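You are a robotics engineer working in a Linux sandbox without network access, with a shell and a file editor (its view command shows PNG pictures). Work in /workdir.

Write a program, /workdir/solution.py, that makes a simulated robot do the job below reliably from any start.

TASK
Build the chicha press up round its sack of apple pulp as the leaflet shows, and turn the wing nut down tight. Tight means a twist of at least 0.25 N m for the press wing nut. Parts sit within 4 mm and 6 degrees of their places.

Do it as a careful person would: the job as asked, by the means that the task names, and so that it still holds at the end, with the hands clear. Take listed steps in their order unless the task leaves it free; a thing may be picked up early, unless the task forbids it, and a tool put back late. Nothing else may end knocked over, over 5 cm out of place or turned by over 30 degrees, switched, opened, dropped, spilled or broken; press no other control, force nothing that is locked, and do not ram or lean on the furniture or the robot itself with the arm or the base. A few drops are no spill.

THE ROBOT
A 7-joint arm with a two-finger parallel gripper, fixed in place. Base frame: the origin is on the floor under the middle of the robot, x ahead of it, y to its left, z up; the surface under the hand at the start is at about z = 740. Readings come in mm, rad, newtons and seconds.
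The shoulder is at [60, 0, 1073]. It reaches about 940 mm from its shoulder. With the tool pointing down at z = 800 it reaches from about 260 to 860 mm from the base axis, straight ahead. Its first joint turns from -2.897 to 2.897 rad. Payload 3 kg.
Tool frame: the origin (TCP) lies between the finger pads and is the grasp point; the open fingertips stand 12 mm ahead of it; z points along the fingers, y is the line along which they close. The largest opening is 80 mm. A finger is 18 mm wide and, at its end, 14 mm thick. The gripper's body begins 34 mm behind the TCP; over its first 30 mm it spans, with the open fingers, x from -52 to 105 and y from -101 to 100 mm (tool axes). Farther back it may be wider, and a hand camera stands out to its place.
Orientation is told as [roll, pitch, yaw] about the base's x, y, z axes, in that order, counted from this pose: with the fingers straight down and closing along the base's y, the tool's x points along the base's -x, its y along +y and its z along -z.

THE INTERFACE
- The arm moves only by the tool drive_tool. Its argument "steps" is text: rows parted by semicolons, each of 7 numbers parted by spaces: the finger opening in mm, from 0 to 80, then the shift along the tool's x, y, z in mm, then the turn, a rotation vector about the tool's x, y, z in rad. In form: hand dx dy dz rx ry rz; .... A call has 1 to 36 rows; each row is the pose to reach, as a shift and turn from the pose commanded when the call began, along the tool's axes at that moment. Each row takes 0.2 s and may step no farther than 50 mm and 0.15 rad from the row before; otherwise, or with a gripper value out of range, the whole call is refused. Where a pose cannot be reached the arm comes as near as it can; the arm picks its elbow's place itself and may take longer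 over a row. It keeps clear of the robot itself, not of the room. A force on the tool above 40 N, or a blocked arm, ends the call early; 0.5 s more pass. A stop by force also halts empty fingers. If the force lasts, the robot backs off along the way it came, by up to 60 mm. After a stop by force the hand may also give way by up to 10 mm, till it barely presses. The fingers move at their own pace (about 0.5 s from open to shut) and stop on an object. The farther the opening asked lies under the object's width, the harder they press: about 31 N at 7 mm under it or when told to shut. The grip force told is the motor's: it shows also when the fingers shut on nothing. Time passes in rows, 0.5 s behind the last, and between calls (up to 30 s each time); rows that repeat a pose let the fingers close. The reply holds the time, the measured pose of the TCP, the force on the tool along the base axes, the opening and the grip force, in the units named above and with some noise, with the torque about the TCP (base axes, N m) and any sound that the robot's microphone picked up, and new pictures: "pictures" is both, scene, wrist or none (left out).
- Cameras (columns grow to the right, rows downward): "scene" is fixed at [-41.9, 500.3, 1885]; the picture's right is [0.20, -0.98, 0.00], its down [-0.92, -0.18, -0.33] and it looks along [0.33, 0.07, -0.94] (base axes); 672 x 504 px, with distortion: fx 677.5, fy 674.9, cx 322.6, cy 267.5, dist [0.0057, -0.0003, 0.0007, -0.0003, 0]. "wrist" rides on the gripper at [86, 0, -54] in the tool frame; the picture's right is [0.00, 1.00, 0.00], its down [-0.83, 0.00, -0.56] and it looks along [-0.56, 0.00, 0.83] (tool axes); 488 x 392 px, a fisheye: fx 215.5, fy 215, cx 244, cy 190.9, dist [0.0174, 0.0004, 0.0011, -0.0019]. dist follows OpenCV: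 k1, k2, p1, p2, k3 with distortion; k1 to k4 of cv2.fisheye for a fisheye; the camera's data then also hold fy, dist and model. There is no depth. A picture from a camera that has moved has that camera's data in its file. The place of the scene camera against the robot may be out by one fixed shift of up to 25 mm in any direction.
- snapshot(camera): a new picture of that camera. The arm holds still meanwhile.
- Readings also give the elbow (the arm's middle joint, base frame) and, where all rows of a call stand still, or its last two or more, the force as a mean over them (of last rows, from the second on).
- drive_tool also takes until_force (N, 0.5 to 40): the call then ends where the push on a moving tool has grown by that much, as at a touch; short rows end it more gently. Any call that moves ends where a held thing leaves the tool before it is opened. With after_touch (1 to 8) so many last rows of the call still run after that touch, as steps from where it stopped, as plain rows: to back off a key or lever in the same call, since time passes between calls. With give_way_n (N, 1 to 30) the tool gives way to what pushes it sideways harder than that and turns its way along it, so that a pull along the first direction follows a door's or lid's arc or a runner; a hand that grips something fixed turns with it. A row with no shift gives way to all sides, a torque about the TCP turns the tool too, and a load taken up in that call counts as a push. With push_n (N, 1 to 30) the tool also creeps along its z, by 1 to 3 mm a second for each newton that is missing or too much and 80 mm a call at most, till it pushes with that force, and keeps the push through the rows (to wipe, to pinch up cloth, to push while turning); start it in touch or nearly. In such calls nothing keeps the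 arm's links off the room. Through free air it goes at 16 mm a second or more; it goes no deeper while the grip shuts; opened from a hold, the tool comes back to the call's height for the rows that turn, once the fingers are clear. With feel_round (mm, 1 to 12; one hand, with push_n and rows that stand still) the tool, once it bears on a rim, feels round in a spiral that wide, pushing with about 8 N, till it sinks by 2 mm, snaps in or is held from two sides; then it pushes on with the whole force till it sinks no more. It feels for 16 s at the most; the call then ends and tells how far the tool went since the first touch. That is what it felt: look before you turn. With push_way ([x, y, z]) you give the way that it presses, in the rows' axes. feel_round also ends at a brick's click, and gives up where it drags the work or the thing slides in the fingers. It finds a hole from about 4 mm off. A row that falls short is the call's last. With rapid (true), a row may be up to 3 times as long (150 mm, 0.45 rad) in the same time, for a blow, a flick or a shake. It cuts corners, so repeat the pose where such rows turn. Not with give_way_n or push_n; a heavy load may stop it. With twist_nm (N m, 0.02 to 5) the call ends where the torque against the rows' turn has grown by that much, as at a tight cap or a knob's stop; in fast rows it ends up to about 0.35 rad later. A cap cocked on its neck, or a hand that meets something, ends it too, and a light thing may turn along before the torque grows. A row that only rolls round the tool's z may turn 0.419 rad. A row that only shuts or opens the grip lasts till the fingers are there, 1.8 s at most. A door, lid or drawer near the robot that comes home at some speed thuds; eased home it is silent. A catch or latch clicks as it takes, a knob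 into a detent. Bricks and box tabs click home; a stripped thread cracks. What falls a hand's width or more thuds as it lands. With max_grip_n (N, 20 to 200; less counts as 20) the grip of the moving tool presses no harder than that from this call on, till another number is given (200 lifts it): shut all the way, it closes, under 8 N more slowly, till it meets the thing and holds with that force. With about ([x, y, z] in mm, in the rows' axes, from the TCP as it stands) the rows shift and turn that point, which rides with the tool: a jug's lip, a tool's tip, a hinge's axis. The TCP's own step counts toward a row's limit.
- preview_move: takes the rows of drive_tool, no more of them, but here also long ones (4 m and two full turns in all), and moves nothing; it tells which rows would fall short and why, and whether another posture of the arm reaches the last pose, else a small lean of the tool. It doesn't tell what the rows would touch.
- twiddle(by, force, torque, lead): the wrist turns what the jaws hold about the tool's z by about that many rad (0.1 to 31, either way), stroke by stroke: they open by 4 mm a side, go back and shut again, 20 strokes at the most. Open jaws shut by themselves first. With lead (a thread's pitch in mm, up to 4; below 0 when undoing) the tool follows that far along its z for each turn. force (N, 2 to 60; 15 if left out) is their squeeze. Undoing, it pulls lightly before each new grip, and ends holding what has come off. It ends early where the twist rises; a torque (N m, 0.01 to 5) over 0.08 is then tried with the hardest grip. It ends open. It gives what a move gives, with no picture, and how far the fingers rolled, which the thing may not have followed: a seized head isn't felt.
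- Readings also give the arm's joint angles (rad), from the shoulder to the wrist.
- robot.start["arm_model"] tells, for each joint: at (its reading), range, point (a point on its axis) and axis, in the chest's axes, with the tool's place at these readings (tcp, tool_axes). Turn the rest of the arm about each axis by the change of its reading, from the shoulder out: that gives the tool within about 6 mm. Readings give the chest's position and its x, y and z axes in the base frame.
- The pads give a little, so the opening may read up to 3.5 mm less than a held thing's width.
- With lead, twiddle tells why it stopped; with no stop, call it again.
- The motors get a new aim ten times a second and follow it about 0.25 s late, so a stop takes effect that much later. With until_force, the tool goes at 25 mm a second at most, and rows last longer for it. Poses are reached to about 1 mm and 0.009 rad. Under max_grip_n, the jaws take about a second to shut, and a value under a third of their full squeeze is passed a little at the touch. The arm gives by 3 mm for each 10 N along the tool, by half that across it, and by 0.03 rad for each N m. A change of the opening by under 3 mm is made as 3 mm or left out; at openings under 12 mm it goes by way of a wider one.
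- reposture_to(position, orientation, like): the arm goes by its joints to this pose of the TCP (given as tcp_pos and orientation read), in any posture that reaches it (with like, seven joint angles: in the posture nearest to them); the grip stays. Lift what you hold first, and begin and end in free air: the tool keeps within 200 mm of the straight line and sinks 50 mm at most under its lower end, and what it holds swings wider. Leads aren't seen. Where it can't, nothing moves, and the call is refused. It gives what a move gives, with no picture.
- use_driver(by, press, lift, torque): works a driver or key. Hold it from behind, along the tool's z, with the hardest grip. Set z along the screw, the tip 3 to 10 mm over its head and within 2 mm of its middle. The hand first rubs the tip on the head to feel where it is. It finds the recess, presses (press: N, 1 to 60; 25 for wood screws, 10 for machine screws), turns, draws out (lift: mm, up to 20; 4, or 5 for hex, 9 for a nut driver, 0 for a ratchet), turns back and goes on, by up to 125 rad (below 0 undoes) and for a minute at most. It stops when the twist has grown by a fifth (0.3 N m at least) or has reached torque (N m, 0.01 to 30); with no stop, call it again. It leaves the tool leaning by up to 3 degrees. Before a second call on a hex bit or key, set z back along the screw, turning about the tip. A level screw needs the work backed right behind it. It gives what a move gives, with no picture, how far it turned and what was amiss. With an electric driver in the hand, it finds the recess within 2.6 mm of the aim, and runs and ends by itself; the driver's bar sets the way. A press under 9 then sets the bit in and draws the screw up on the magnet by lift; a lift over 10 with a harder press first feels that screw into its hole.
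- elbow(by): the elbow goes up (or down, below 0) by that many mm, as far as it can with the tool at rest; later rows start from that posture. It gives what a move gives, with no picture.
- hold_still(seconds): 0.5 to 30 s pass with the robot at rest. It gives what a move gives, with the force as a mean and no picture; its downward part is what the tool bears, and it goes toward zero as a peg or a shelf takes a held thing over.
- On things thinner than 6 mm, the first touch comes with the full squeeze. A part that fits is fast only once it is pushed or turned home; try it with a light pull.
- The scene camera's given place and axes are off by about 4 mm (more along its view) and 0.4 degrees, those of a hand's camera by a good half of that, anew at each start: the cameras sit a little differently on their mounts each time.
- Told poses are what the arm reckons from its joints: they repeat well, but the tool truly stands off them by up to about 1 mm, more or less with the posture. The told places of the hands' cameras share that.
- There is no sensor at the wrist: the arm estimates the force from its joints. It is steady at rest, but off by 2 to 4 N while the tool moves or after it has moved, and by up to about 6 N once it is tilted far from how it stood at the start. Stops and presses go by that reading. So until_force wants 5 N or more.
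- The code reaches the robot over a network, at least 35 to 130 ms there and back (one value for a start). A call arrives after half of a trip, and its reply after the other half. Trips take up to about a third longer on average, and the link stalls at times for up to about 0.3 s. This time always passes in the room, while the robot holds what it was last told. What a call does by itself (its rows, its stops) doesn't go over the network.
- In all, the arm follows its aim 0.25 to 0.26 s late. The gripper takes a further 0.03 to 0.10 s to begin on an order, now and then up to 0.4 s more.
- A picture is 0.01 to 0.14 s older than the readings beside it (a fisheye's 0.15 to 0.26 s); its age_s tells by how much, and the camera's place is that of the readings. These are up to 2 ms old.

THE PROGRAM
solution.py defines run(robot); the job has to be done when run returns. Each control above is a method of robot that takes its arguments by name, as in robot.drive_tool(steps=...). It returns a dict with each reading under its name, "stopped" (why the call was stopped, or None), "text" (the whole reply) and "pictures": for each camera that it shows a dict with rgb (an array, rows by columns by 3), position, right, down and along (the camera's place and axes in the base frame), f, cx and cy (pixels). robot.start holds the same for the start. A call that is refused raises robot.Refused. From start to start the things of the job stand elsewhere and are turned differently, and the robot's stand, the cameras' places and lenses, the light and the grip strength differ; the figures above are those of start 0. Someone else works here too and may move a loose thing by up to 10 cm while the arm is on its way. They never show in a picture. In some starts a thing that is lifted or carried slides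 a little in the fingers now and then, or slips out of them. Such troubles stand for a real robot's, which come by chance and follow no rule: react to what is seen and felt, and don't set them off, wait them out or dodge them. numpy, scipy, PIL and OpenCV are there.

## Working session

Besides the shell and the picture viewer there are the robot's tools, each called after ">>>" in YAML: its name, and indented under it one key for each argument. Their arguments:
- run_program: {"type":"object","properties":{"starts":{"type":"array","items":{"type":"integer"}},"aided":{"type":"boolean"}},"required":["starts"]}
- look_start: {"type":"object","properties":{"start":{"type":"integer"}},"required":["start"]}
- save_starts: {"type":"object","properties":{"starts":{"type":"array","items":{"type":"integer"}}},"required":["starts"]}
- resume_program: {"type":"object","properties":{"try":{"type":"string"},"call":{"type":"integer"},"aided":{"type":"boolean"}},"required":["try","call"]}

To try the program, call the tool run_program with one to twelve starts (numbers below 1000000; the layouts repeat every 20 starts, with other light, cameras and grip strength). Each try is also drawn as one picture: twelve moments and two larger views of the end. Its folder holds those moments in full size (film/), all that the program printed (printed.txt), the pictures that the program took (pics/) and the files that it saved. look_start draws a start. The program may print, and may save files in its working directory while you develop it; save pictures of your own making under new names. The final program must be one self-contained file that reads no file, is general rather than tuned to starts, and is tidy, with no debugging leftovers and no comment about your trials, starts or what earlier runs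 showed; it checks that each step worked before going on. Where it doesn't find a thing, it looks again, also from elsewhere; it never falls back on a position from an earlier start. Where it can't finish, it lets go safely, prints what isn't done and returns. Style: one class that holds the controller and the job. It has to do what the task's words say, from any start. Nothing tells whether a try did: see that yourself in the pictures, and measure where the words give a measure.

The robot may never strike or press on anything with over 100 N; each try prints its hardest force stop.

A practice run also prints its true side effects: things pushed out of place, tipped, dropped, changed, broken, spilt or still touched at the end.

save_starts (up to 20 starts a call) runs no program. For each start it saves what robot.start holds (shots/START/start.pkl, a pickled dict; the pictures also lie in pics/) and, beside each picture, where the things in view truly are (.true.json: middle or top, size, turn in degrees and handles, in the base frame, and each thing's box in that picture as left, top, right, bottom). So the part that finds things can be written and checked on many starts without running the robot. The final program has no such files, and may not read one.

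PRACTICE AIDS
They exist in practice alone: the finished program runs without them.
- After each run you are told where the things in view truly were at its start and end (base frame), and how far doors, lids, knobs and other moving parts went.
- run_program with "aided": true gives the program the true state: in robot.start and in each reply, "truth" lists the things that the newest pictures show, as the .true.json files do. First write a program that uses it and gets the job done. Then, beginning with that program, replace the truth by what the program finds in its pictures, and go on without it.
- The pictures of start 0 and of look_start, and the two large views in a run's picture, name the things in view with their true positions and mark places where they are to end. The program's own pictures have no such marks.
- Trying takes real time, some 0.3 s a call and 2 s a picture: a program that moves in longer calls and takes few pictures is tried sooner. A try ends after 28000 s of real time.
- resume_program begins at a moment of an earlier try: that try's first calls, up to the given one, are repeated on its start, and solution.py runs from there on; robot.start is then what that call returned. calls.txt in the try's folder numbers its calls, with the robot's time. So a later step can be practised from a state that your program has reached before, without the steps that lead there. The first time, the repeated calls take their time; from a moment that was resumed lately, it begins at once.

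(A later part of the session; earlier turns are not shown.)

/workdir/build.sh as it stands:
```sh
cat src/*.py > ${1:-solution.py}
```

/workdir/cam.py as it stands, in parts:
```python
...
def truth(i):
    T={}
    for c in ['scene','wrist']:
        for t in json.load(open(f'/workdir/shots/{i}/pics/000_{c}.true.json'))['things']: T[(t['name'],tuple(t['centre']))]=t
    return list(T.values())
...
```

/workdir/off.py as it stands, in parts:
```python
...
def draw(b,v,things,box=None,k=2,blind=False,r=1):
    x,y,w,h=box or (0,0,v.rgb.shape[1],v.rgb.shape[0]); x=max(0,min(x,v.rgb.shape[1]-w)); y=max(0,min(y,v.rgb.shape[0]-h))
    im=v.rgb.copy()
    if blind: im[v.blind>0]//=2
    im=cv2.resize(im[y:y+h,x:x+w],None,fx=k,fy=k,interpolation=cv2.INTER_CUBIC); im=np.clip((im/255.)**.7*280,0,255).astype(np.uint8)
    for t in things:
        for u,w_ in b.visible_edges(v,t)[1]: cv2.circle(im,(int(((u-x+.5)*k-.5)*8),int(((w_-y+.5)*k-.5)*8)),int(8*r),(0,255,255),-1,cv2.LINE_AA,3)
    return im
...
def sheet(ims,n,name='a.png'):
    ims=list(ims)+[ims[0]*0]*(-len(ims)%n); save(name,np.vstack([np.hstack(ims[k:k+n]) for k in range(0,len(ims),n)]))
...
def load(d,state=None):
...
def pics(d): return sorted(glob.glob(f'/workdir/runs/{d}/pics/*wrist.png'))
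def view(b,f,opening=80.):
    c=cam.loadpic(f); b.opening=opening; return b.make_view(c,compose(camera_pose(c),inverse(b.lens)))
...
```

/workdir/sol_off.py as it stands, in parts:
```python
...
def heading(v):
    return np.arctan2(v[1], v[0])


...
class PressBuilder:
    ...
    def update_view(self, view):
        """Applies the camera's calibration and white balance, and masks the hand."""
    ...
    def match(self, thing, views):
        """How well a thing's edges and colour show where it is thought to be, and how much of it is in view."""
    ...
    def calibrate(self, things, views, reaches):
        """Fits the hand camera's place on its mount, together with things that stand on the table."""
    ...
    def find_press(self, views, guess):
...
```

```bash
cd /workdir; cat off.py; cat dev_log.py; cat dev_a.py; ls runs/023_start68 | head -30; grep -v UNKNOWN runs/023_start68/log.txt | head -30 | cut -c1-260
```

```text
import subprocess,importlib,sys
import os
if not os.environ.get('NOBUILD'): subprocess.run(['bash','/workdir/build.sh','/workdir/sol_off.py'],cwd='/workdir')
import sol_off as S
from sol_off import *
import cam,pickle,glob,time
from cam import save
np.set_printoptions(precision=2,suppress=True,linewidth=170)
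SH=S.shapes()
def blank():
    b=object.__new__(S.PressBuilder); b.shapes=SH; b.held=None; b.lens=(np.array([[0,1,0],[-.827,0,-.5623],[-.5623,0,.827]]).T,np.array([85.8,0,-53.9])); b.opening=80.; b.mount=np.zeros(6); b.white=np.array([-.04,-.05]); b.things=[]; b.mishaps=[]; b.views=[]; b.random=np.random.default_rng(0); return b
def tool_of(c):
    A=cam.axes(c); M=np.array([[0,1,0],[-.827,0,-.5623],[-.5623,0,.827]]); R=A.T@M
    return R,np.array(c['position'])-R@[85.8,0,-53.9]
def views_of(b,d): return [b.make_view(c,tool_of(c)) for c in (cam.loadpic(f) for f in sorted(glob.glob(f'/workdir/runs/{d}/pics/*wrist.png')))]
def draw(b,v,things,box=None,k=2,blind=False,r=1):
    x,y,w,h=box or (0,0,v.rgb.shape[1],v.rgb.shape[0]); x=max(0,min(x,v.rgb.shape[1]-w)); y=max(0,min(y,v.rgb.shape[0]-h))
    im=v.rgb.copy()
    if blind: im[v.blind>0]//=2
    im=cv2.resize(im[y:y+h,x:x+w],None,fx=k,fy=k,interpolation=cv2.INTER_CUBIC); im=np.clip((im/255.)**.7*280,0,255).astype(np.uint8)
    for t in things:
        for u,w_ in b.visible_edges(v,t)[1]: cv2.circle(im,(int(((u-x+.5)*k-.5)*8),int(((w_-y+.5)*k-.5)*8)),int(8*r),(0,255,255),-1,cv2.LINE_AA,3)
    return im
def zoom(b,v,t,w=130,h=100,k=4):
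    u=b.project(v,t.shape.cloud.mean(0)@t.pose[0].T+t.pose[1]).astype(int); return draw(b,v,[t],(u[0]-w//2,u[1]-h//2,w,h),k)
def sheet(ims,n,name='a.png'):
    ims=list(ims)+[ims[0]*0]*(-len(ims)%n); save(name,np.vstack([np.hstack(ims[k:k+n]) for k in range(0,len(ims),n)]))
KIND={'oak stave':'stave','press block':'block','half plate':'plate','iron hoop':'hoop','thrust washer':'washer','press wing nut':'nut'}
def true_things(b,T):
    out=[]
    for t in T:
        k=KIND.get(t['name'])
        if not k or t['tilt']: continue
        R=turn(np.radians(t['yaw'])*Z); c=np.array(t['centre'],float); z=t['foot_top_z'][0]
        c[2]=z+{'stave':57.5,'block':22.5,'washer':6}.get(k,0)
        if k=='plate': c-=R@Y*28
        out.append(b.thing(k,(R,c)))
    return out
def survey_dir(i):
    return '005_start17' if i==17 else sorted(d.split('/')[-1] for d in glob.glob(f'/workdir/runs/01[01]_start{i}'))[-1]
def survey(i):
    b=blank(); s=cam.start(i); b.shoulder=np.array([60,0,1073.]); b.roll_range=[-3.648,2.077]; b.views=views_of(b,survey_dir(i)); b.balance_white(b.views[1:4],b.views[2].tool[1]); 
    for v in b.views: b.update_view(v)
    return b
GR=S.grasps()
def scene(i):
    """true upright parts + detected rest"""
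    b=blank(); b.grasps=GR; b.shoulder=np.array([60,0,1073.]); b.roll_range=[-3.648,2.077]
    _,T=pickle.load(open(f'/workdir/v/s{i}.pkl','rb')); tr=cam.truth(i); b.things=true_things(b,tr)
    for k,p in T:
        x=b.thing(k,p)
        if k in('press','rack','leaflet','nut') or k=='stave' and abs(p[0][2,2])<.95: b.things.append(x)
        if k=='press': b.press=x
    b.seen_on_table=[b.middle(t)[:2] for t in b.things if t.kind!='leaflet']; b.places=b.lay_out()
    return b
def load(d,state=None):
    f=sorted(glob.glob(f'/workdir/runs/{d}/state_*.pkl')); f=f[0] if state is None else (f[state] if isinstance(state,int) else glob.glob(f'/workdir/runs/{d}/*_{state}.pkl')[0])
    st=pickle.load(open(f,'rb')); b=blank(); b.grasps=GR
    b.mount,b.white,b.lens,b.shoulder,b.roll_range,b.seen_on_table=st['mount'],st['white'],st['lens'],st['shoulder'],st['roll_range'],st['seen']
    for k,p,pl,sc in st['things']:
        if k=='washer' and not st.get('v'): p=p[0],p[1]+6*p[0][:,2]
        t=b.thing(k,p); t.place,t.score,t.doubtful=pl,sc,False; b.things.append(t)
        if k=='press': b.press=t
    b.places=b.lay_out()
    for t in b.things: t.place=min((q for q in b.places if q.kind==t.kind),key=lambda q:b.misfit(t,q)) if t.place else None
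    return b
def pics(d): return sorted(glob.glob(f'/workdir/runs/{d}/pics/*wrist.png'))
def view(b,f,opening=80.):
    c=cam.loadpic(f); b.opening=opening; return b.make_view(c,compose(camera_pose(c),inverse(b.lens)))
def top(b,size=260,k=.75,label=''):
    P=b.press.pose; n=int(2*size*k); im=np.full((n,n,3),235,np.uint8)
    col=dict(press=(200,60,60),rack=(200,200,150),stave=(210,140,20),block=(120,50,20),plate=(230,190,60),hoop=(50,50,50),washer=(90,120,200),nut=(255,0,120),leaflet=(180,180,180))
    f=lambda p:(int(n/2+p[1]*k),int(n/2+p[0]*k))
    pts=[(p[2],f(p),col[t.kind]) for t in b.things for p in ((t.shape.cloud@t.pose[0].T+t.pose[1])-P[1])@P[0]]
    for z,q,c in sorted(pts): cv2.circle(im,q,2,tuple(int(x*(1-z/400)) for x in c),-1)
    s=(b.shoulder-P[1])@P[0]; cv2.line(im,f(unit(s*[1,1,0])*200),f(unit(s*[1,1,0])*260),(0,160,0),2); cv2.putText(im,label,(5,20),0,.6,(0,0,0),2); cv2.rectangle(im,(0,0),(n-1,n-1),(0,0,0))
    return im
def pic_of(d,call):
    """picture file taken by this call (a snapshot)"""
    n=[int(l.split()[0]) for l in open(f'/workdir/runs/{d}/calls.txt') if l.split()[-1]=='snapshot']
    f=pics(d); f=f[len(f)-len(n):] if len(f)>=len(n) else f
    return f[n.index(call)-len(n)]
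from scipy.spatial import ConvexHull
_HULL={}
def hull_com(kind):
    if kind not in _HULL:
        f=SH[kind]; g=np.random.default_rng(0).uniform(f.cloud.min(0),f.cloud.max(0),(200000,3)); g=g[np.min([gap_to(s,g) for s in f.solids],0)<0]
        c=np.vstack([outline(s,1.5)[0][:,:3] for s in f.solids]); _HULL[kind]=c[ConvexHull(c).vertices]-g.mean(0),g.mean(0)
    return _HULL[kind]
def topple(kind,pose):
    """quasi-static rest on the table"""
    h,com=hull_com(kind); R=pose[0]; at=R@com+pose[1]; rg=np.random.default_rng(0)
    for step in (.03,)*120+(.01,)*30+(.002,)*40+(.0004,)*30:
        a=rg.uniform(0,6.3)+np.arange(48)*np.pi/24; T=np.concatenate([[R],turn(step*np.c_[np.cos(a),np.sin(a),0*a])@R]); R=T[(-(T[:,2]@h.T).min(1)).argmin()]
    k=abs(R[2]).argmax()
    if abs(R[2,k])>.9995: R=turn(np.cross(R[:,k]*np.sign(R[2,k]),Z))@R
    return R,np.r_[(at-R@com)[:2],TABLE-(h@R[2]).min()-R[2]@com]
tl=lambda p: np.degrees(np.arccos(min(1,-p[0][2,2])))
ptl=lambda p: np.degrees(np.arccos(np.clip(p[0][2,2],-1,1)))
def ladder(b,pl,out,n_max=6):
    b.scan_table=lambda **k:None
    for n in range(n_max):
        parts=b.candidates(pl); pl.limit=AWKWARD+(0 if pl.kind=='nut' else 2*n)
        if not parts: out.append(pl.kind+':none'); return False
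        t1=time.time(); p=next(b.moves(parts,pl),None)
        if p is None:
            s=next(filter(None,(b.plan_shove(x,pl) for x in parts)),None)
            if s:
                x=s.part; out.append('%s SHOVE(%s tilt %d %.0fs)'%(x.kind,(s.shift@b.press.pose[0])[:2].round(),tl(s.start),time.time()-t1)); x.pose=shifted(x.pose,s.shift); continue
            p=next(b.moves(b.neighbours(parts),pl),None)
        if p is None: x=parts[0]; out.append(x.kind+' STUCK'); x.pose=pl.poses[0]; x.place=pl; return False
        x=p.part; x.pose=p.end.part
        if p.place is pl:
            x.place=pl; out.append('%s%.0f(t%d w%d d%.0f)'%(pl.kind[0],p.cost,tl(p.end.tool),p.grasp.width,p.end.drop) if p.cost>8 or n else 'f' if p.grasp.width==11 else '%.0f'%p.end.drop); return True
        lv='L' if p.start.opening-p.grasp.width>14 else ''
        if p.place.tilted:
            x.pose=topple(x.kind,x.pose); out.append('%s TIP%s(%.0f w%d t%d,%d %d->%d %.0fs)'%(x.kind,lv,p.cost,p.grasp.width,tl(p.start.tool),tl(p.end.tool),ptl(p.end.part),ptl(x.pose),time.time()-t1))
        else: out.append('%s PARK%s(%.0f w%d t%d,%d z%.0f %.0fs)'%(x.kind,lv,p.cost,p.grasp.width,tl(p.start.tool),tl(p.end.tool),abs(x.pose[0][2,2]),time.time()-t1))
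    out.append('LOOP'); x.pose=pl.poses[0]; x.place=pl
    return False


import pickle as _pk, time as _time, traceback as _tb, os as _os
np.set_printoptions(precision=1, suppress=True, linewidth=200)
_LOG = open('log.txt', 'w')
_N = [0]
def L(*a): print(*a, file=_LOG, flush=True)
def _deg(R): return np.degrees(turn_vector(R))
def _wrap(name, before=None, after=None):
    f = getattr(PressBuilder, name)
    def g(self, *a, **k):
        st = before(self, *a, **k) if before else None
        try: r = f(self, *a, **k)
        except Trouble as e:
            L('  !!', name, e, '| call', _N[0]); raise
        if after: after(self, st, r, *a, **k)
        return r
    setattr(PressBuilder, name, g)
class _Count:
    def __init__(s, r): s.r = r; s.start = r.start; s.Refused = r.Refused; s.truth = {}
    def __getattr__(s, n):
        def f(**k):
            _N[0] += 1
            x = getattr(s.r, n)(**k)
            if x.get('truth') is not None: s.truth = x['truth']
            t = x.get('text', '')
            snd = [l for l in t.split('\n') if 'sound' in l.lower() or 'heard' in l.lower()]
            if x.get('stopped') or snd: L('     call', _N[0], n, str(x.get('stopped'))[:70], snd, 'F', x.get('contact_force'))
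            return x
        return f
def _true(self, part):
    T = getattr(self.robot, 'truth', None)
    if not T: return ''
    T = T.get('things', []) if isinstance(T, dict) else T
    m = self.middle(part); c = [t for t in T if np.linalg.norm(np.array(t['centre']) - m) < 25]
    return ' true ' + str([(t['name'][-5:], np.array(t['centre']) - m, t['yaw'], t['tilt']) for t in c])
def _dump(self, name):
    _pk.dump(dict(things=[(t.kind, t.pose, bool(t.place), t.score) for t in self.things], mount=self.mount, white=self.white, lens=self.lens,
                  shoulder=self.shoulder, roll_range=self.roll_range, seen=self.seen_on_table, call=_N[0], v=2), open(name, 'wb'))
def _stock(self): return ' '.join('%s:%d' % (k, self.missing(k)) for k in STOCK if self.missing(k)) + ' | low ' + str([(t.kind, round(float(t.score), 2), self.middle(t).round()) for t in self.loose_parts() if t.score < .6 or not self.lies_flat(t)])
_wrap('locate_press', None, lambda s, st, r: L('press', s.press.pose[1], round(np.degrees(heading(s.press.pose[0][:, 0])), 1), 'mount', s.mount[:3], 'call', _N[0]))
_wrap('scan_table', None, lambda s, st, r, *a, **k: L('scanned, missing', _stock(s), 'call', _N[0], 'cpu %.0f' % _time.process_time()))
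_wrap('inspect', lambda s, p, *a, **k: L(' inspect', p, 'before: missing', _stock(s)), lambda s, st, r, *a, **k: L('   -> missing', _stock(s), 'call', _N[0]))
_wrap('look', None, lambda s, st, r: setattr(s, '_view', r))
def _tilt(p): return round(np.degrees(np.arccos(min(1, -p[0][2, 2]))))
_wrap('pick', lambda s, p: (_dump(s, 'state_%04d.pkl' % _N[0]), L('PICK', p.part.kind, s.middle(p.part), 'tip %d' % np.degrees(np.arccos(p.end.part[0][2, 2].clip(-1, 1))) if p.place.tilted else '' if p.place in s.places else 'park', 'cost %.1f w%d open %d tilt %d/%d drop %.0f' % (p.cost, p.grasp.width, p.start.opening, _tilt(p.start.tool), _tilt(p.end.tool), p.end.drop), 'call', _N[0], 't', s.reply['time'], 'cpu %.0f' % _time.process_time())),
      lambda s, st, r, p: L('   held at', s.opening, 'joints', s.joints))
_wrap('track', lambda s, p, v: p.pose, lambda s, st, r, p, v: L('   track', p.pose[1] - st[1], _deg(p.pose[0] @ st[0].T), 'rate %.2f' % s.rating(p, v[-1:]), _true(s, p)))
_wrap('check_hold', lambda s: s.held.pose, lambda s, st, r: L('   hold', compose(s.held.pose, inverse(st))[1], _deg(s.held.pose[0] @ st[0].T), 'rate %.2f' % s.rating(s.held.part, [s._view]), 'call', _N[0], _true(s, s.held.part)))
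_wrap('set_opening', lambda s, w: L('   open', w, 'at', s.tool[1], 'F', s.reply['contact_force'], 'call', _N[0]) if w else None)
_wrap('put', lambda s, p: s.held.part, lambda s, st, r, p: L('   put', r, 'call', _N[0], _true(s, st)))
_wrap('check_seats', lambda s, p: _N[0], lambda s, st, r, p: L('   seated, calls', _N[0] - st, _true(s, p)))
_wrap('shove', lambda s, p: (_dump(s, 'state_%04d.pkl' % _N[0]), L('SHOVE', p.part.kind, s.middle(p.part), p.shift, 'tilt', _tilt(p.start), 'cost %.1f' % p.cost, 'call', _N[0], 'cpu %.0f' % _time.process_time())))
_wrap('recover', lambda s, p: L('RECOVER held', bool(s.held), s.opening, 'at', s.tool[1], 'call', _N[0]))
_wrap('set_aside', lambda s, p: L('  set aside', 'call', _N[0]))
_wrap('travel', None, lambda s, st, r, g, *a: L('   (posture)', s.joints - s.posture(*s.tool).joints, _N[0]) if abs(s.joints - s.posture(*s.tool).joints).max() > 0.6 else None)
_wrap('rest_arm', lambda s: _N[0], lambda s, st, r: L('   rested', s.joints, _N[0] - st) if _N[0] > st else None)
_seems = PressBuilder.seems_seated
def _seat(self, part, views, tol):
    pose, mid = part.pose, self.middle(part); fit = self.fit; out = []
    def spy(t, v, *a, **k):
        fit(t, v, *a, **k); out[:] = self.middle(t) - mid, _deg(t.pose[0] @ pose[0].T), 'edges %.2f' % self.match(t, v).edges
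    self.fit = spy
    try: r = _seems(self, part, views, tol)
    finally: del self.fit
    if not r or len(views) > 1 or part is getattr(self, '_last', None): L('   seat fit', part.kind, r, *out, _true(self, part) if len(views) > 1 else '')
    return r
PressBuilder.seems_seated = _seat
_wrap('check_seats', lambda s, p: setattr(s, '_last', p))
_wrap('examine', lambda s, p, q, v: _dump(s, 'exam_%04d.pkl' % _N[0]), lambda s, st, r, p, q, v: L('   examine', p.kind, 'score %.2f misfit %.2f known %s seated %s' % (p.score, s.misfit(p, q), s.knows(p), bool(p.place)), _N[0]))
def _show(s, tag): L('  nut', tag, 'call', _N[0], 't', s.reply['time'], 'z %.1f' % (s.tool[1][2] - TABLE), 'yaw %.3f' % heading(-s.tool[0][:, 0]), 'q7 %.2f' % s.joints[6], 'F', s.reply['contact_force'], 'T', s.reply['wrist_torque'], 'w', s.opening)
_wrap('spin_round', None, lambda s, st, r, a, *b, **k: _show(s, 'spin %.2f %s' % (a, r)))
_wrap('find_wings', lambda s, n: n.pose, lambda s, st, r, n: L('  wings off %.2f z %.1f -> %.1f yaw %.3f' % (r, st[1][2] - TABLE, n.pose[1][2] - TABLE, heading(n.pose[0][:, 0]))))
_wrap('tighten', lambda s, n: _dump(s, 'state_%04d.pkl' % _N[0]), lambda s, st, r, n: L('TIGHT', _N[0], s.reply['time']))
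_wrap('push_wings', lambda s, n: _dump(s, 'state_%04d.pkl' % _N[0]))
def _resume(robot, path):
    d = _pk.load(open(path, 'rb'))
    b = object.__new__(PressBuilder); b.robot = robot; b.shapes, b.grasps = shapes(), grasps(); b.held = None; b.random = np.random.default_rng(0)
    b.mount, b.white, b.lens, b.shoulder, b.roll_range, b.seen_on_table = d['mount'], d['white'], d['lens'], d['shoulder'], d['roll_range'], d['seen']
    b.things = []
    for k, p, pl, sc in d['things']:
        if k == 'washer' and not d.get('v'): p = p[0], p[1] + 6 * p[0][:, 2]
        t = b.thing(k, p); t.place, t.score, t.doubtful = pl, sc, False; b.things.append(t)
        if k == 'press': b.press = t
    b.places = b.lay_out(); b.mishaps = []
    for t in b.things:
        t.place = min((q for q in b.places if q.kind == t.kind), key=lambda q: b.misfit(t, q)) if t.place else None
    _N[0] = d['call']
    b.asked = 80.0; b.note(robot.hold_still(seconds=0.5)); b.asked = min(b.opening, 80.0)
    return b

def run(robot):
    try:
        b = PressBuilder(_Count(robot)); b.build(); _dump(b, 'end_%04d.pkl' % _N[0]); L('END', _N[0], b.reply['time'], 'cpu %.0f' % _time.process_time())
    except Exception:
        L(_tb.format_exc())
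calls.txt
drop_0129.pkl
drop_0228.pkl
drop_0334.pkl
drop_0442.pkl
drop_0463.pkl
exam_0152.pkl
exam_0173.pkl
film
film.png
log.txt
pics
printed.txt
solution.py
state_0116.pkl
state_0139.pkl
state_0162.pkl
state_0183.pkl
state_0199.pkl
state_0215.pkl
state_0217.pkl
state_0296.pkl
state_0321.pkl
state_0345.pkl
state_0363.pkl
state_0379.pkl
state_0397.pkl
state_0428.pkl
state_0451.pkl
state_0473.pkl
press [395.6 494.3 740. ] -133.9 mount [ 5.3  1.2 -7.9] call 14
 inspect [286.  770.5 805.9] before: missing stave:7 | low [('stave', 0.61, array([286., 771., 806.])), ('stave', 0.59, array([377., 761., 798.])), ('stave', 0.5, array([323., 804., 798.])), ('plate', 0.66, array([475., 181., 743.])), ('plate', 0.63, array([57
   (posture) [-0.4  0.1  0.6 -0.  -0.6  0.1  0.2] 41
   -> missing stave:6 | low [('stave', 0.59, array([377., 761., 798.])), ('plate', 0.66, array([475., 181., 743.])), ('plate', 0.63, array([572., 105., 744.])), ('nut', 0.58, array([523., 338., 754.])), ('hoop', 0.82, array([700., 239., 756.]))] call 42
 inspect [377.1 761.1 797.5] before: missing stave:6 | low [('stave', 0.59, array([377., 761., 798.])), ('plate', 0.66, array([475., 181., 743.])), ('plate', 0.63, array([572., 105., 744.])), ('nut', 0.58, array([523., 338., 754.])), ('hoop', 0.82, array([700.
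   -> missing stave:6 | low [('stave', 0.6, array([379., 762., 798.])), ('plate', 0.66, array([475., 181., 743.])), ('plate', 0.63, array([572., 105., 744.])), ('nut', 0.58, array([523., 338., 754.])), ('hoop', 0.82, array([700., 239., 756.]))] call 50
 inspect [475.3 180.8 743.2] before: missing stave:6 | low [('stave', 0.6, array([379., 762., 798.])), ('plate', 0.66, array([475., 181., 743.])), ('plate', 0.63, array([572., 105., 744.])), ('nut', 0.58, array([523., 338., 754.])), ('hoop', 0.82, array([700.,
   (posture) [ 0.6  0.  -0.6  0.   0.1  0.  -0. ] 51
   -> missing stave:6 | low [('stave', 0.6, array([379., 762., 798.])), ('plate', 0.63, array([475., 182., 742.])), ('plate', 0.63, array([572., 105., 744.])), ('nut', 0.58, array([523., 338., 754.])), ('hoop', 0.82, array([700., 239., 756.]))] call 58
 inspect [571.8 104.9 743.9] before: missing stave:6 | low [('stave', 0.6, array([379., 762., 798.])), ('plate', 0.63, array([475., 182., 742.])), ('plate', 0.63, array([572., 105., 744.])), ('nut', 0.58, array([523., 338., 754.])), ('hoop', 0.82, array([700.,
   (posture) [ 0.6  0.1 -0.6 -0.   0.3  0.  -0.2] 61
   (posture) [ 0.9  0.1 -0.9 -0.   0.4  0.1 -0.3] 63
   (posture) [ 1.2  0.3 -1.2 -0.   0.7  0.2 -0.5] 65
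   -> missing stave:5 | low [('stave', 0.6, array([379., 762., 798.])), ('plate', 0.63, array([475., 182., 742.])), ('plate', 0.53, array([572., 107., 743.])), ('nut', 0.58, array([523., 338., 754.])), ('hoop', 0.82, array([700., 239., 756.])), ('stave', 0.41,
 inspect [522.7 337.7 754. ] before: missing stave:5 | low [('stave', 0.6, array([379., 762., 798.])), ('plate', 0.63, array([475., 182., 742.])), ('plate', 0.53, array([572., 107., 743.])), ('nut', 0.58, array([523., 338., 754.])), ('hoop', 0.82, array([700.,
   (posture) [ 1.   0.2 -1.  -0.   0.7  0.1 -0.4] 67
   (posture) [ 0.7  0.1 -0.7 -0.   0.4  0.1 -0.3] 69
   -> missing stave:5 | low [('stave', 0.6, array([379., 762., 798.])), ('plate', 0.63, array([475., 182., 742.])), ('plate', 0.53, array([572., 107., 743.])), ('nut', 0.6, array([521., 338., 754.])), ('hoop', 0.82, array([700., 239., 756.])), ('stave', 0.41, 
 inspect [699.5 239.1 755.9] before: missing stave:5 | low [('stave', 0.6, array([379., 762., 798.])), ('plate', 0.63, array([475., 182., 742.])), ('plate', 0.53, array([572., 107., 743.])), ('nut', 0.6, array([521., 338., 754.])), ('hoop', 0.82, array([700., 
   (posture) [ 0.7  0.2 -0.8 -0.   0.7  0.1 -0.4] 79
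   (posture) [ 0.8  0.3 -1.  -0.1  0.9  0.2 -0.5] 81
   -> missing stave:5 | low [('stave', 0.6, array([379., 762., 798.])), ('plate', 0.63, array([475., 182., 742.])), ('plate', 0.53, array([572., 107., 743.])), ('nut', 0.6, array([521., 338., 754.])), ('hoop', 0.7, array([699., 239., 754.])), ('stave', 0.4, ar
 inspect [181.9 682.5 775.4] before: missing stave:5 | low [('stave', 0.6, array([379., 762., 798.])), ('plate', 0.63, array([475., 182., 742.])), ('plate', 0.53, array([572., 107., 743.])), ('nut', 0.6, array([521., 338., 754.])), ('hoop', 0.7, array([699., 2
   (posture) [ 0.7  0.2 -0.9 -0.   0.7  0.2 -0.4] 83
   -> missing stave:3 washer:1 | low [('stave', 0.6, array([379., 762., 798.])), ('plate', 0.63, array([475., 182., 742.])), ('plate', 0.53, array([572., 107., 743.])), ('nut', 0.6, array([521., 338., 754.])), ('hoop', 0.7, array([699., 239., 754.])), ('stave'
 inspect [183.3 555.8 772.4] before: missing stave:3 washer:1 | low [('stave', 0.6, array([379., 762., 798.])), ('plate', 0.63, array([475., 182., 742.])), ('plate', 0.53, array([572., 107., 743.])), ('nut', 0.6, array([521., 338., 754.])), ('hoop', 0.7, array
   (posture) [ 0.8  0.1 -0.8 -0.   0.5  0.1 -0.3] 97
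   -> missing washer:1 | low [('stave', 0.6, array([379., 762., 798.])), ('plate', 0.63, array([475., 182., 742.])), ('plate', 0.53, array([572., 107., 743.])), ('nut', 0.6, array([521., 338., 754.])), ('hoop', 0.7, array([699., 239., 754.])), ('stave', 0.4, a
 inspect [472.5 179.5 765.4] before: missing washer:1 | low [('stave', 0.6, array([379., 762., 798.])), ('plate', 0.63, array([475., 182., 742.])), ('plate', 0.53, array([572., 107., 743.])), ('nut', 0.6, array([521., 338., 754.])), ('hoop', 0.7, array([699., 
   (posture) [ 1.2  0.1 -1.1 -0.   0.2  0.  -0.1] 99
```

```bash
cd /workdir; grep -h "^press" runs/0{17,22,23}_*/log.txt; export OMP_NUM_THREADS=1 OPENBLAS_NUM_THREADS=1; cat > t30.py <<'E'
from off import *
d='023_start68'; b=load(d,0); P=pics(d); print(len(P),P[:10])
print([ (t['name'],t['centre'],t['yaw']) for t in cam.truth(8) if 'press' in t['name'] or 'rack' in t['name']])
V=[view(b,f) for f in P[:8]]
sheet([draw(b,v,[b.press],(94,20,300,300),1.6,r=.7) for v in V[1:7]],3)
E
python t30.py
```

```text
press [579.8 220.  740. ] -179.8 mount [-1.8 -2.4 -0.2] call 14
press [580.  220.3 740. ] -179.8 mount [-1.4  2.6 -6.8] call 14
press [629.3 220.3 740. ] -180.0 mount [ 0.3  3.1 -0.1] call 14
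press [480.  219.7 740. ] -180.0 mount [0.3 0.7 2.4] call 14
press [ 320.7 -529.4  740. ] 90.1 mount [ 3.   2.3 -3.1] call 15
press [529.9 -30.9 740. ] 180.0 mount [ 0.1  4.  -4.1] call 14
press [538.1 354.1 740. ] -134.9 mount [ 2.7  2.5 -3.4] call 14
press [429.6 269.4 740. ] -179.7 mount [-2.1  2.7 -0.5] call 14
press [480.  220.6 740. ] -179.9 mount [ 0.1  0.5 -0.7] call 14
press [394.9 424.5 740. ] -134.8 mount [-3.3  0.3 -2.9] call 14
press [395.6 494.3 740. ] -133.9 mount [ 5.3  1.2 -7.9] call 14
press [480.8 270.7 740. ] -179.9 mount [-0.6  1.7 -1.7] call 14
195 ['/workdir/runs/023_start68/pics/000_wrist.png', '/workdir/runs/023_start68/pics/003_wrist.png', '/workdir/runs/023_start68/pics/005_wrist.png', '/workdir/runs/023_start68/pics/008_wrist.png', '/workdir/runs/023_start68/pics/010_wrist.png', '/workdir/runs/023_start68/pics/013_wrist.png', '/workdir/runs/023_start68/pics/015_wrist.png', '/workdir/runs/023_start68/pics/018_wrist.png', '/workdir/runs/023_start68/pics/022_wrist.png', '/workdir/runs/023_start68/pics/025_wrist.png']
[('press block', [626.0, 545.0, 762.0], 141.0), ('press block', [636.0, 408.0, 762.0], 71.0)]
```

View /workdir/v/a.png

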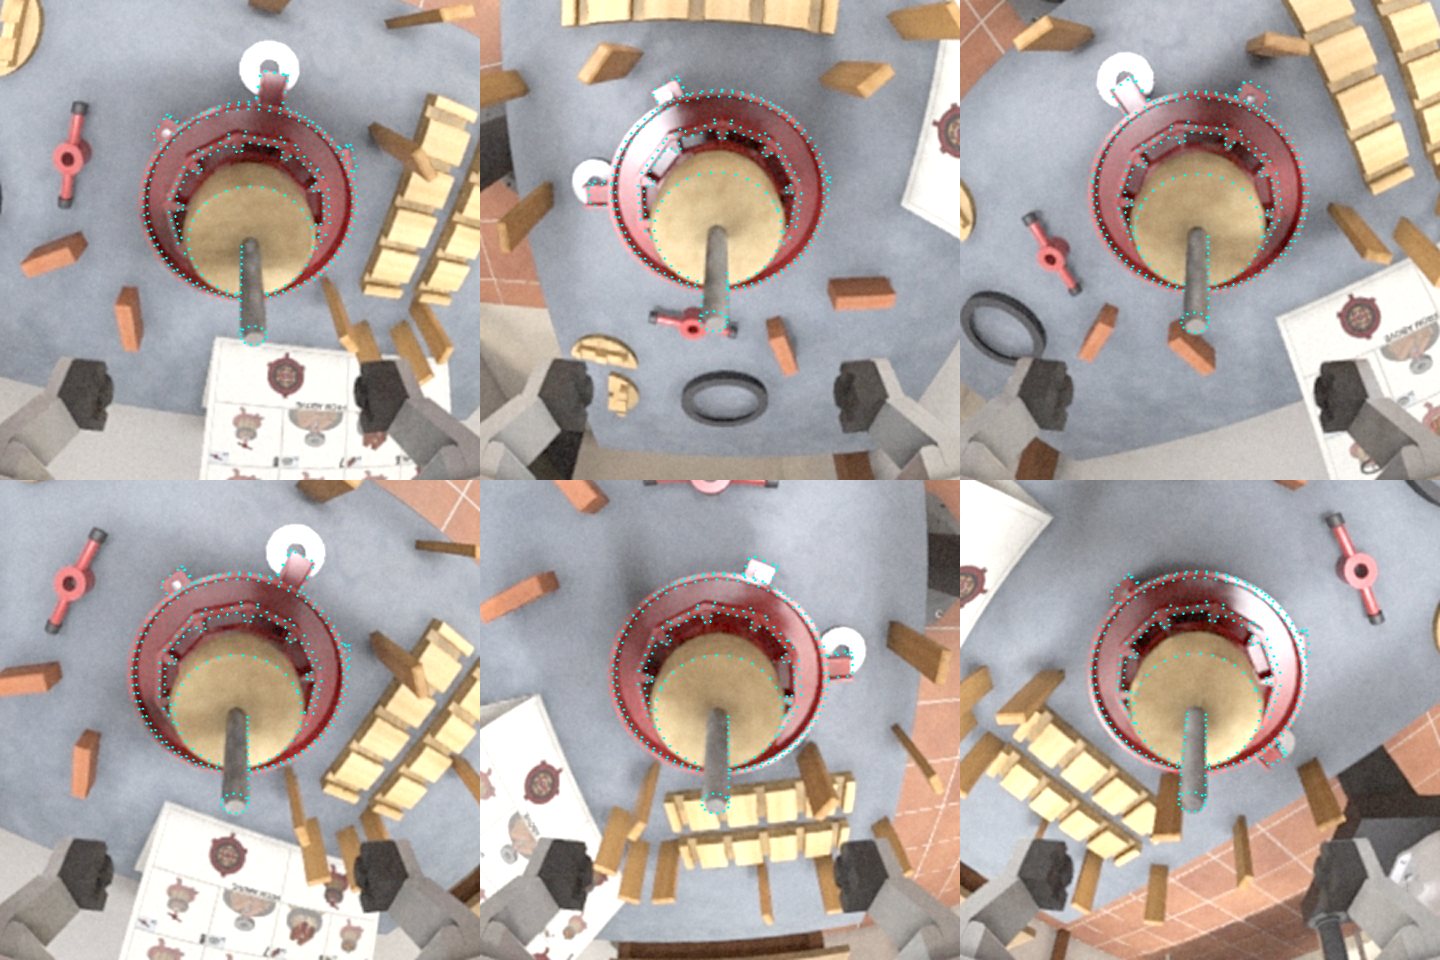

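```bash
cd /workdir; export OMP_NUM_THREADS=1 OPENBLAS_NUM_THREADS=1; cat > t31.py <<'E'
from off import *
import sys
for d in sys.argv[1:]:
    b=load(d,0); P=pics(d); pose0=b.press.pose; b.things=[]; m0=b.mount; b.mount=np.zeros(6)
    n=int(open(f'runs/{d}/log.txt').readline().split()[-1])//2
    V=[view(b,f) for f in P[n-6:n+1]]
    t=time.time(); pr=b.find_press(V,pose0[1]); b.things=[pr]; b.press=pr; first=pr.pose
    print(d,'find',first[1],np.degrees(heading(first[0][:,0])),'edges %.3f'%b.match(pr,V).edges,'%.1fs'%(time.time()-t))
    for k in range(10):
        t=time.time()
        b.mount=b.random.normal(size=6)*[2,2,3,.004,.004,.004]*(k>0); pr.pose=first
        for v in V: b.update_view(v)
        b.calibrate([pr],V,(6,5,4,3,3,2,2,1.5))
        print('  ',b.mount[:3],np.degrees(b.mount[3:]),pr.pose[1][:2],'%.2f'%np.degrees(heading(pr.pose[0][:,0])),'edges %.3f'%b.match(pr,V).edges,'%.1fs'%(time.time()-t))
E
python t31.py 023_start68 023_start65 022_start53
```

```text
023_start68 find [396.18 495.63 740.  ] -134.5325552974471 edges 0.618 1.0s
   [ 5.27  1.3  -8.11] [-0.59 -0.66 -0.56] [395.57 494.31] -133.92 edges 0.759 1.2s
   [ 2.42  3.31 -2.28] [ 0.03  0.09 -0.13] [395.62 494.14] -134.93 edges 0.772 1.2s
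   [ 5.13  1.27 -8.35] [-0.6  -0.64 -0.56] [395.59 494.32] -133.89 edges 0.758 1.1s
   [ 5.24  1.28 -8.16] [-0.6  -0.65 -0.57] [395.58 494.32] -133.91 edges 0.759 1.2s
   [ 5.25  0.82 -8.04] [-0.68 -0.64 -0.55] [395.61 494.33] -133.94 edges 0.760 1.0s
   [ 5.3   1.6  -8.18] [-0.54 -0.66 -0.58] [395.57 494.31] -133.91 edges 0.759 1.1s
   [ 5.32  1.52 -8.12] [-0.55 -0.67 -0.58] [395.56 494.31] -133.92 edges 0.760 1.0s
   [ 2.26  3.15 -2.37] [-0.01  0.11 -0.09] [395.63 494.14] -134.97 edges 0.772 1.1s
   [ 2.45  3.33 -2.28] [ 0.03  0.08 -0.13] [395.62 494.13] -134.93 edges 0.773 0.9s
   [ 5.31  1.63 -8.09] [-0.53 -0.66 -0.58] [395.57 494.31] -133.91 edges 0.759 0.9s
023_start65 find [394.44 424.31 740.  ] -135.5114728117238 edges 0.777 0.8s
   [-3.3   0.25 -2.87] [-0.27  0.35 -0.17] [394.93 424.51] -134.76 edges 0.814 1.0s
   [-3.34  0.22 -2.87] [-0.27  0.35 -0.17] [394.93 424.51] -134.75 edges 0.814 1.0s
   [-0.42 -0.91 -7.27] [-0.67 -0.32 -0.63] [395.1 424.7] -133.98 edges 0.808 1.0s
   [-3.3   0.26 -2.87] [-0.26  0.35 -0.17] [394.93 424.51] -134.76 edges 0.814 1.0s
   [-3.38  0.24 -2.87] [-0.27  0.36 -0.17] [394.94 424.51] -134.76 edges 0.814 1.0s
   [-3.31  0.27 -2.87] [-0.26  0.35 -0.17] [394.93 424.51] -134.76 edges 0.814 1.0s
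   [-3.3   0.27 -2.87] [-0.26  0.35 -0.17] [394.93 424.51] -134.76 edges 0.814 0.9s
   [-5.74 -0.67 -7.76] [-0.62  0.89  0.6 ] [395.05 424.53] -135.92 edges 0.802 1.0s
   [-3.51  0.23 -2.87] [-0.27  0.38 -0.15] [394.93 424.5 ] -134.77 edges 0.813 1.0s
   [-3.31  0.26 -2.87] [-0.26  0.35 -0.17] [394.93 424.51] -134.75 edges 0.814 0.9s
022_start53 find [529.38 -32.96 740.  ] 179.74129909612168 edges 0.595 0.7s
   [ 0.07  4.01 -4.1 ] [-0.26  0.12  0.18] [529.91 -30.87] 179.97 edges 0.789 0.9s
   [ 0.05  4.03 -4.1 ] [-0.25  0.13  0.18] [529.91 -30.87] 179.96 edges 0.789 1.0s
   [ 2.44  2.79 -9.89] [-0.73 -0.48 -0.47] [530.22 -30.63] -178.92 edges 0.780 1.0s
   [ 0.08  4.   -4.1 ] [-0.26  0.12  0.18] [529.91 -30.87] 179.97 edges 0.789 0.9s
   [ 0.06  4.04 -4.09] [-0.25  0.12  0.18] [529.91 -30.87] 179.96 edges 0.789 0.9s
   [ 0.08  3.99 -4.1 ] [-0.26  0.12  0.19] [529.91 -30.87] 179.96 edges 0.789 1.0s
   [ 0.06  4.02 -4.1 ] [-0.25  0.13  0.18] [529.91 -30.87] 179.97 edges 0.789 1.0s
   [ 0.06  4.04 -4.09] [-0.25  0.12  0.18] [529.91 -30.86] 179.96 edges 0.789 1.1s
   [ 0.07  4.04 -4.09] [-0.25  0.12  0.18] [529.91 -30.87] 179.96 edges 0.789 1.1s
   [ 0.15  3.98 -4.13] [-0.26  0.11  0.17] [529.92 -30.86] 179.97 edges 0.789 1.3s
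```

```bash
cd /workdir; export OMP_NUM_THREADS=1 OPENBLAS_NUM_THREADS=1; cat > t31.py <<'E'
from off import *
import sys,copy
for d in sys.argv[1:]:
    b=load(d,0); P=pics(d); pose0=b.press.pose; b.things=[]; m0=b.mount; b.mount=np.zeros(6)
    n=int(open(f'runs/{d}/log.txt').readline().split()[-1])//2
    V=[view(b,f) for f in P[n-6:n+10]]
    t=time.time(); pr=b.find_press(V[:7],pose0[1]); b.things=[pr]; b.press=pr; first=pr.pose
    print(d,'find',first[1],np.degrees(heading(first[0][:,0])),'edges %.3f'%b.match(pr,V).edges,'%.1fs'%(time.time()-t),'old',m0[:3],np.degrees(m0[3:]))
    seen=[]
    for k in range(10):
        t=time.time()
        b.mount=b.random.normal(size=6)*[2,2,3,.004,.004,.004]*(k>0); pr.pose=first
        for v in V: b.update_view(v)
        b.calibrate([pr],V,(6,5,4,3,3,2,2,1.5))
        if all(np.linalg.norm(b.mount[:3]-m[:3])>.5 for m in seen):
            print('  ',k,b.mount[:3],np.degrees(b.mount[3:]),pr.pose[1][:2],'%.2f'%np.degrees(heading(pr.pose[0][:,0])),'edges %.3f'%b.match(pr,V).edges,'%.1fs'%(time.time()-t))
        seen.append(b.mount)
E
(python t31.py 023_start68 023_start65 022_start53 023_start63 023_start70 > o1.txt &) ; NOBUILD=1; sleep 3; NOBUILD=1 python t31.py 022_start49 022_start54 022_start56 017_start1 017_start17 > o2.txt; sleep 8; cat o1.txt o2.txt
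```

```text
022_start49 find [ 321.59 -528.42  740.  ] 91.53171363549201 edges 0.511 1.0s old [ 3.    2.27 -3.13] [ 0.17  0.37 -0.33]
   0 [ 2.91  1.9  -3.34] [ 0.1   0.39 -0.37] [ 320.78 -529.42] 90.07 edges 0.709 2.5s
   2 [ -4.74   3.07 -10.66] [-0.16  1.08  0.29] [ 320.6 -529.7] 90.82 edges 0.585 1.9s
   5 [ 3.23  1.26 -4.56] [-0.08  0.27 -0.41] [ 320.52 -529.67] 90.26 edges 0.707 1.8s
   9 [ 5.61  0.81 -8.81] [-0.37 -0.38 -0.54] [ 320.37 -529.99] 90.97 edges 0.662 2.0s
022_start54 find [539.53 354.2  740.  ] -133.63930281795842 edges 0.634 0.7s old [ 2.75  2.51 -3.35] [ 0.13  0.17 -0.15]
   0 [ 3.42  2.22 -3.41] [ 0.08  0.05 -0.14] [538.08 354.15] -134.96 edges 0.779 1.9sTraceback (most recent call last):
  File "/workdir/t31.py", line 7, in <module>
    t=time.time(); pr=b.find_press(V[:7],pose0[1]); b.things=[pr]; b.press=pr; first=pr.pose
                                                                                     ^^^^^^^
AttributeError: 'NoneType' object has no attribute 'pose'
```

```bash
cd /workdir; export OMP_NUM_THREADS=1 OPENBLAS_NUM_THREADS=1; cat o1.txt; head -3 runs/022_start56/log.txt | cut -c1-200; head -24 runs/022_start56/calls.txt | tr '\n' ';'; ls runs/022_start56/pics | head -20 | tr '\n' ' '
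```

```text
   (posture) [ 0.7 -0.1 -0.7 -0.  -0.3  0.   0.2] 9
   (posture) [ 0.9 -0.1 -0.9 -0.  -0.3  0.   0.2] 11
   (posture) [ 1.1 -0.2 -1.  -0.  -0.3  0.   0.2] 13
1 4.5 s drive_tool;2 4.6 s snapshot;3 9.2 s drive_tool;4 9.3 s snapshot;5 12.6 s drive_tool;6 12.7 s snapshot;7 15.9 s drive_tool;8 16.0 s snapshot;9 19.4 s drive_tool;10 19.5 s snapshot;11 22.8 s drive_tool;12 22.9 s snapshot;13 26.2 s drive_tool;14 26.3 s snapshot;15 32.6 s drive_tool;16 36.4 s drive_tool;17 36.5 s snapshot;18 40.6 s drive_tool;19 40.7 s snapshot;20 43.6 s drive_tool;21 43.7 s snapshot;22 47.0 s drive_tool;23 47.1 s snapshot;24 51.1 s drive_tool;000_scene.json 000_scene.png 000_wrist.json 000_wrist.png 002_wrist.json 002_wrist.png 005_wrist.json 005_wrist.png 007_wrist.json 007_wrist.png 010_wrist.json 010_wrist.png 012_wrist.json 012_wrist.png 015_wrist.json 015_wrist.png 017_wrist.json 017_wrist.png 021_wrist.json 021_wrist.png 
```

```bash
cd /workdir; export OMP_NUM_THREADS=1 OPENBLAS_NUM_THREADS=1; sed -i "s|n=int(open(f'runs/{d}/log.txt').readline().split()\[-1\])//2|n=7|" t31.py; export NOBUILD=1; python t31.py 023_start68 023_start65 022_start53 023_start63 > o1.txt 2>&1 & python t31.py 023_start70 022_start56 017_start1 017_start17 > o2.txt 2>&1; wait; cat o1.txt o2.txt
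```

```text
023_start68 find [396.18 495.63 740.  ] -134.5325552974471 edges 0.607 0.8s old [ 5.27  1.18 -7.9 ] [-0.61 -0.65 -0.57]
   0 [ 2.87  3.32 -2.41] [ 0.03 -0.02  0.03] [395.62 494.18] -135.16 edges 0.763 2.3s
   2 [ 4.02  1.24 -8.32] [-0.6  -0.36 -0.99] [395.54 494.31] -133.41 edges 0.658 1.8s
   5 [ 6.6   0.71 -7.52] [-0.7  -0.96 -0.05] [395.66 494.24] -134.61 edges 0.704 1.7s
   9 [ 5.47  1.68 -7.84] [-0.53 -0.69 -0.52] [395.6  494.27] -133.98 edges 0.700 1.7s
023_start65 find [394.44 424.31 740.  ] -135.5114728117238 edges 0.751 0.7s old [-3.32  0.25 -2.87] [-0.27  0.35 -0.17]
   0 [-2.91  0.24 -3.01] [-0.27  0.25 -0.  ] [394.95 424.52] -134.95 edges 0.791 1.7s
022_start53 find [529.38 -32.96 740.  ] 179.74129909612168 edges 0.582 0.7s old [ 0.08  4.03 -4.1 ] [-0.25  0.12  0.18]
   0 [ 0.48  3.65 -4.29] [-0.33  0.05  0.15] [529.89 -30.84] 179.96 edges 0.782 1.8s
023_start63 find [480.86 218.57 740.  ] -179.83187203022476 edges 0.749 0.7s old [ 0.12  0.52 -0.66] [0.04 0.38 0.01]
   0 [ 0.54  0.02 -0.7 ] [-0.05  0.33 -0.07] [480.04 220.63] -179.92 edges 0.796 1.8s
023_start70 find [480.37 270.44 740.  ] -179.98784205331683 edges 0.724 0.8s old [-0.56  1.67 -1.73] [-0.04  0.06 -0.02]
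   0 [-0.22  1.57 -1.75] [-0.05 -0.   -0.04] [480.79 270.72] -179.95 edges 0.747 1.9s
022_start56 find [429.32 268.83 740.  ] 179.7653997536462 edges 0.735 0.7s old [-2.06  2.68 -0.51] [0.24 0.05 0.13]
   0 [-1.37  2.28 -0.77] [ 0.17 -0.11  0.29] [429.57 269.4 ] -179.90 edges 0.772 1.8s
017_start1 find [581.32 222.11 740.  ] 179.84730301534202 edges 0.720 0.7s old [-1.76 -2.36 -0.17] [ 0.02  0.1  -0.33]
   0 [-1.56 -2.5  -0.28] [-0.    0.05 -0.26] [579.79 219.98] -179.96 edges 0.792 1.7s
   7 [-4.01 -2.41 -5.54] [-0.22  0.64  0.53] [579.64 219.74] 178.93 edges 0.706 1.7s
   8 [-3.14 -2.93 -1.58] [-0.13  0.38 -0.14] [579.76 219.87] -179.98 edges 0.780 1.7s
017_start17 find [579.15 223.73 740.  ] -179.7165329786866 edges 0.585 0.7s old [-1.44  2.56 -6.82] [ 0.21 -0.02 -0.22]
   0 [-1.38  2.34 -6.97] [ 0.18 -0.03 -0.2 ] [580.08 220.33] -179.88 edges 0.755 1.6s
   7 [ -2.66   0.33 -12.34] [-0.38  0.33  0.65] [580.01 220.  ] 178.89 edges 0.670 1.7s
```

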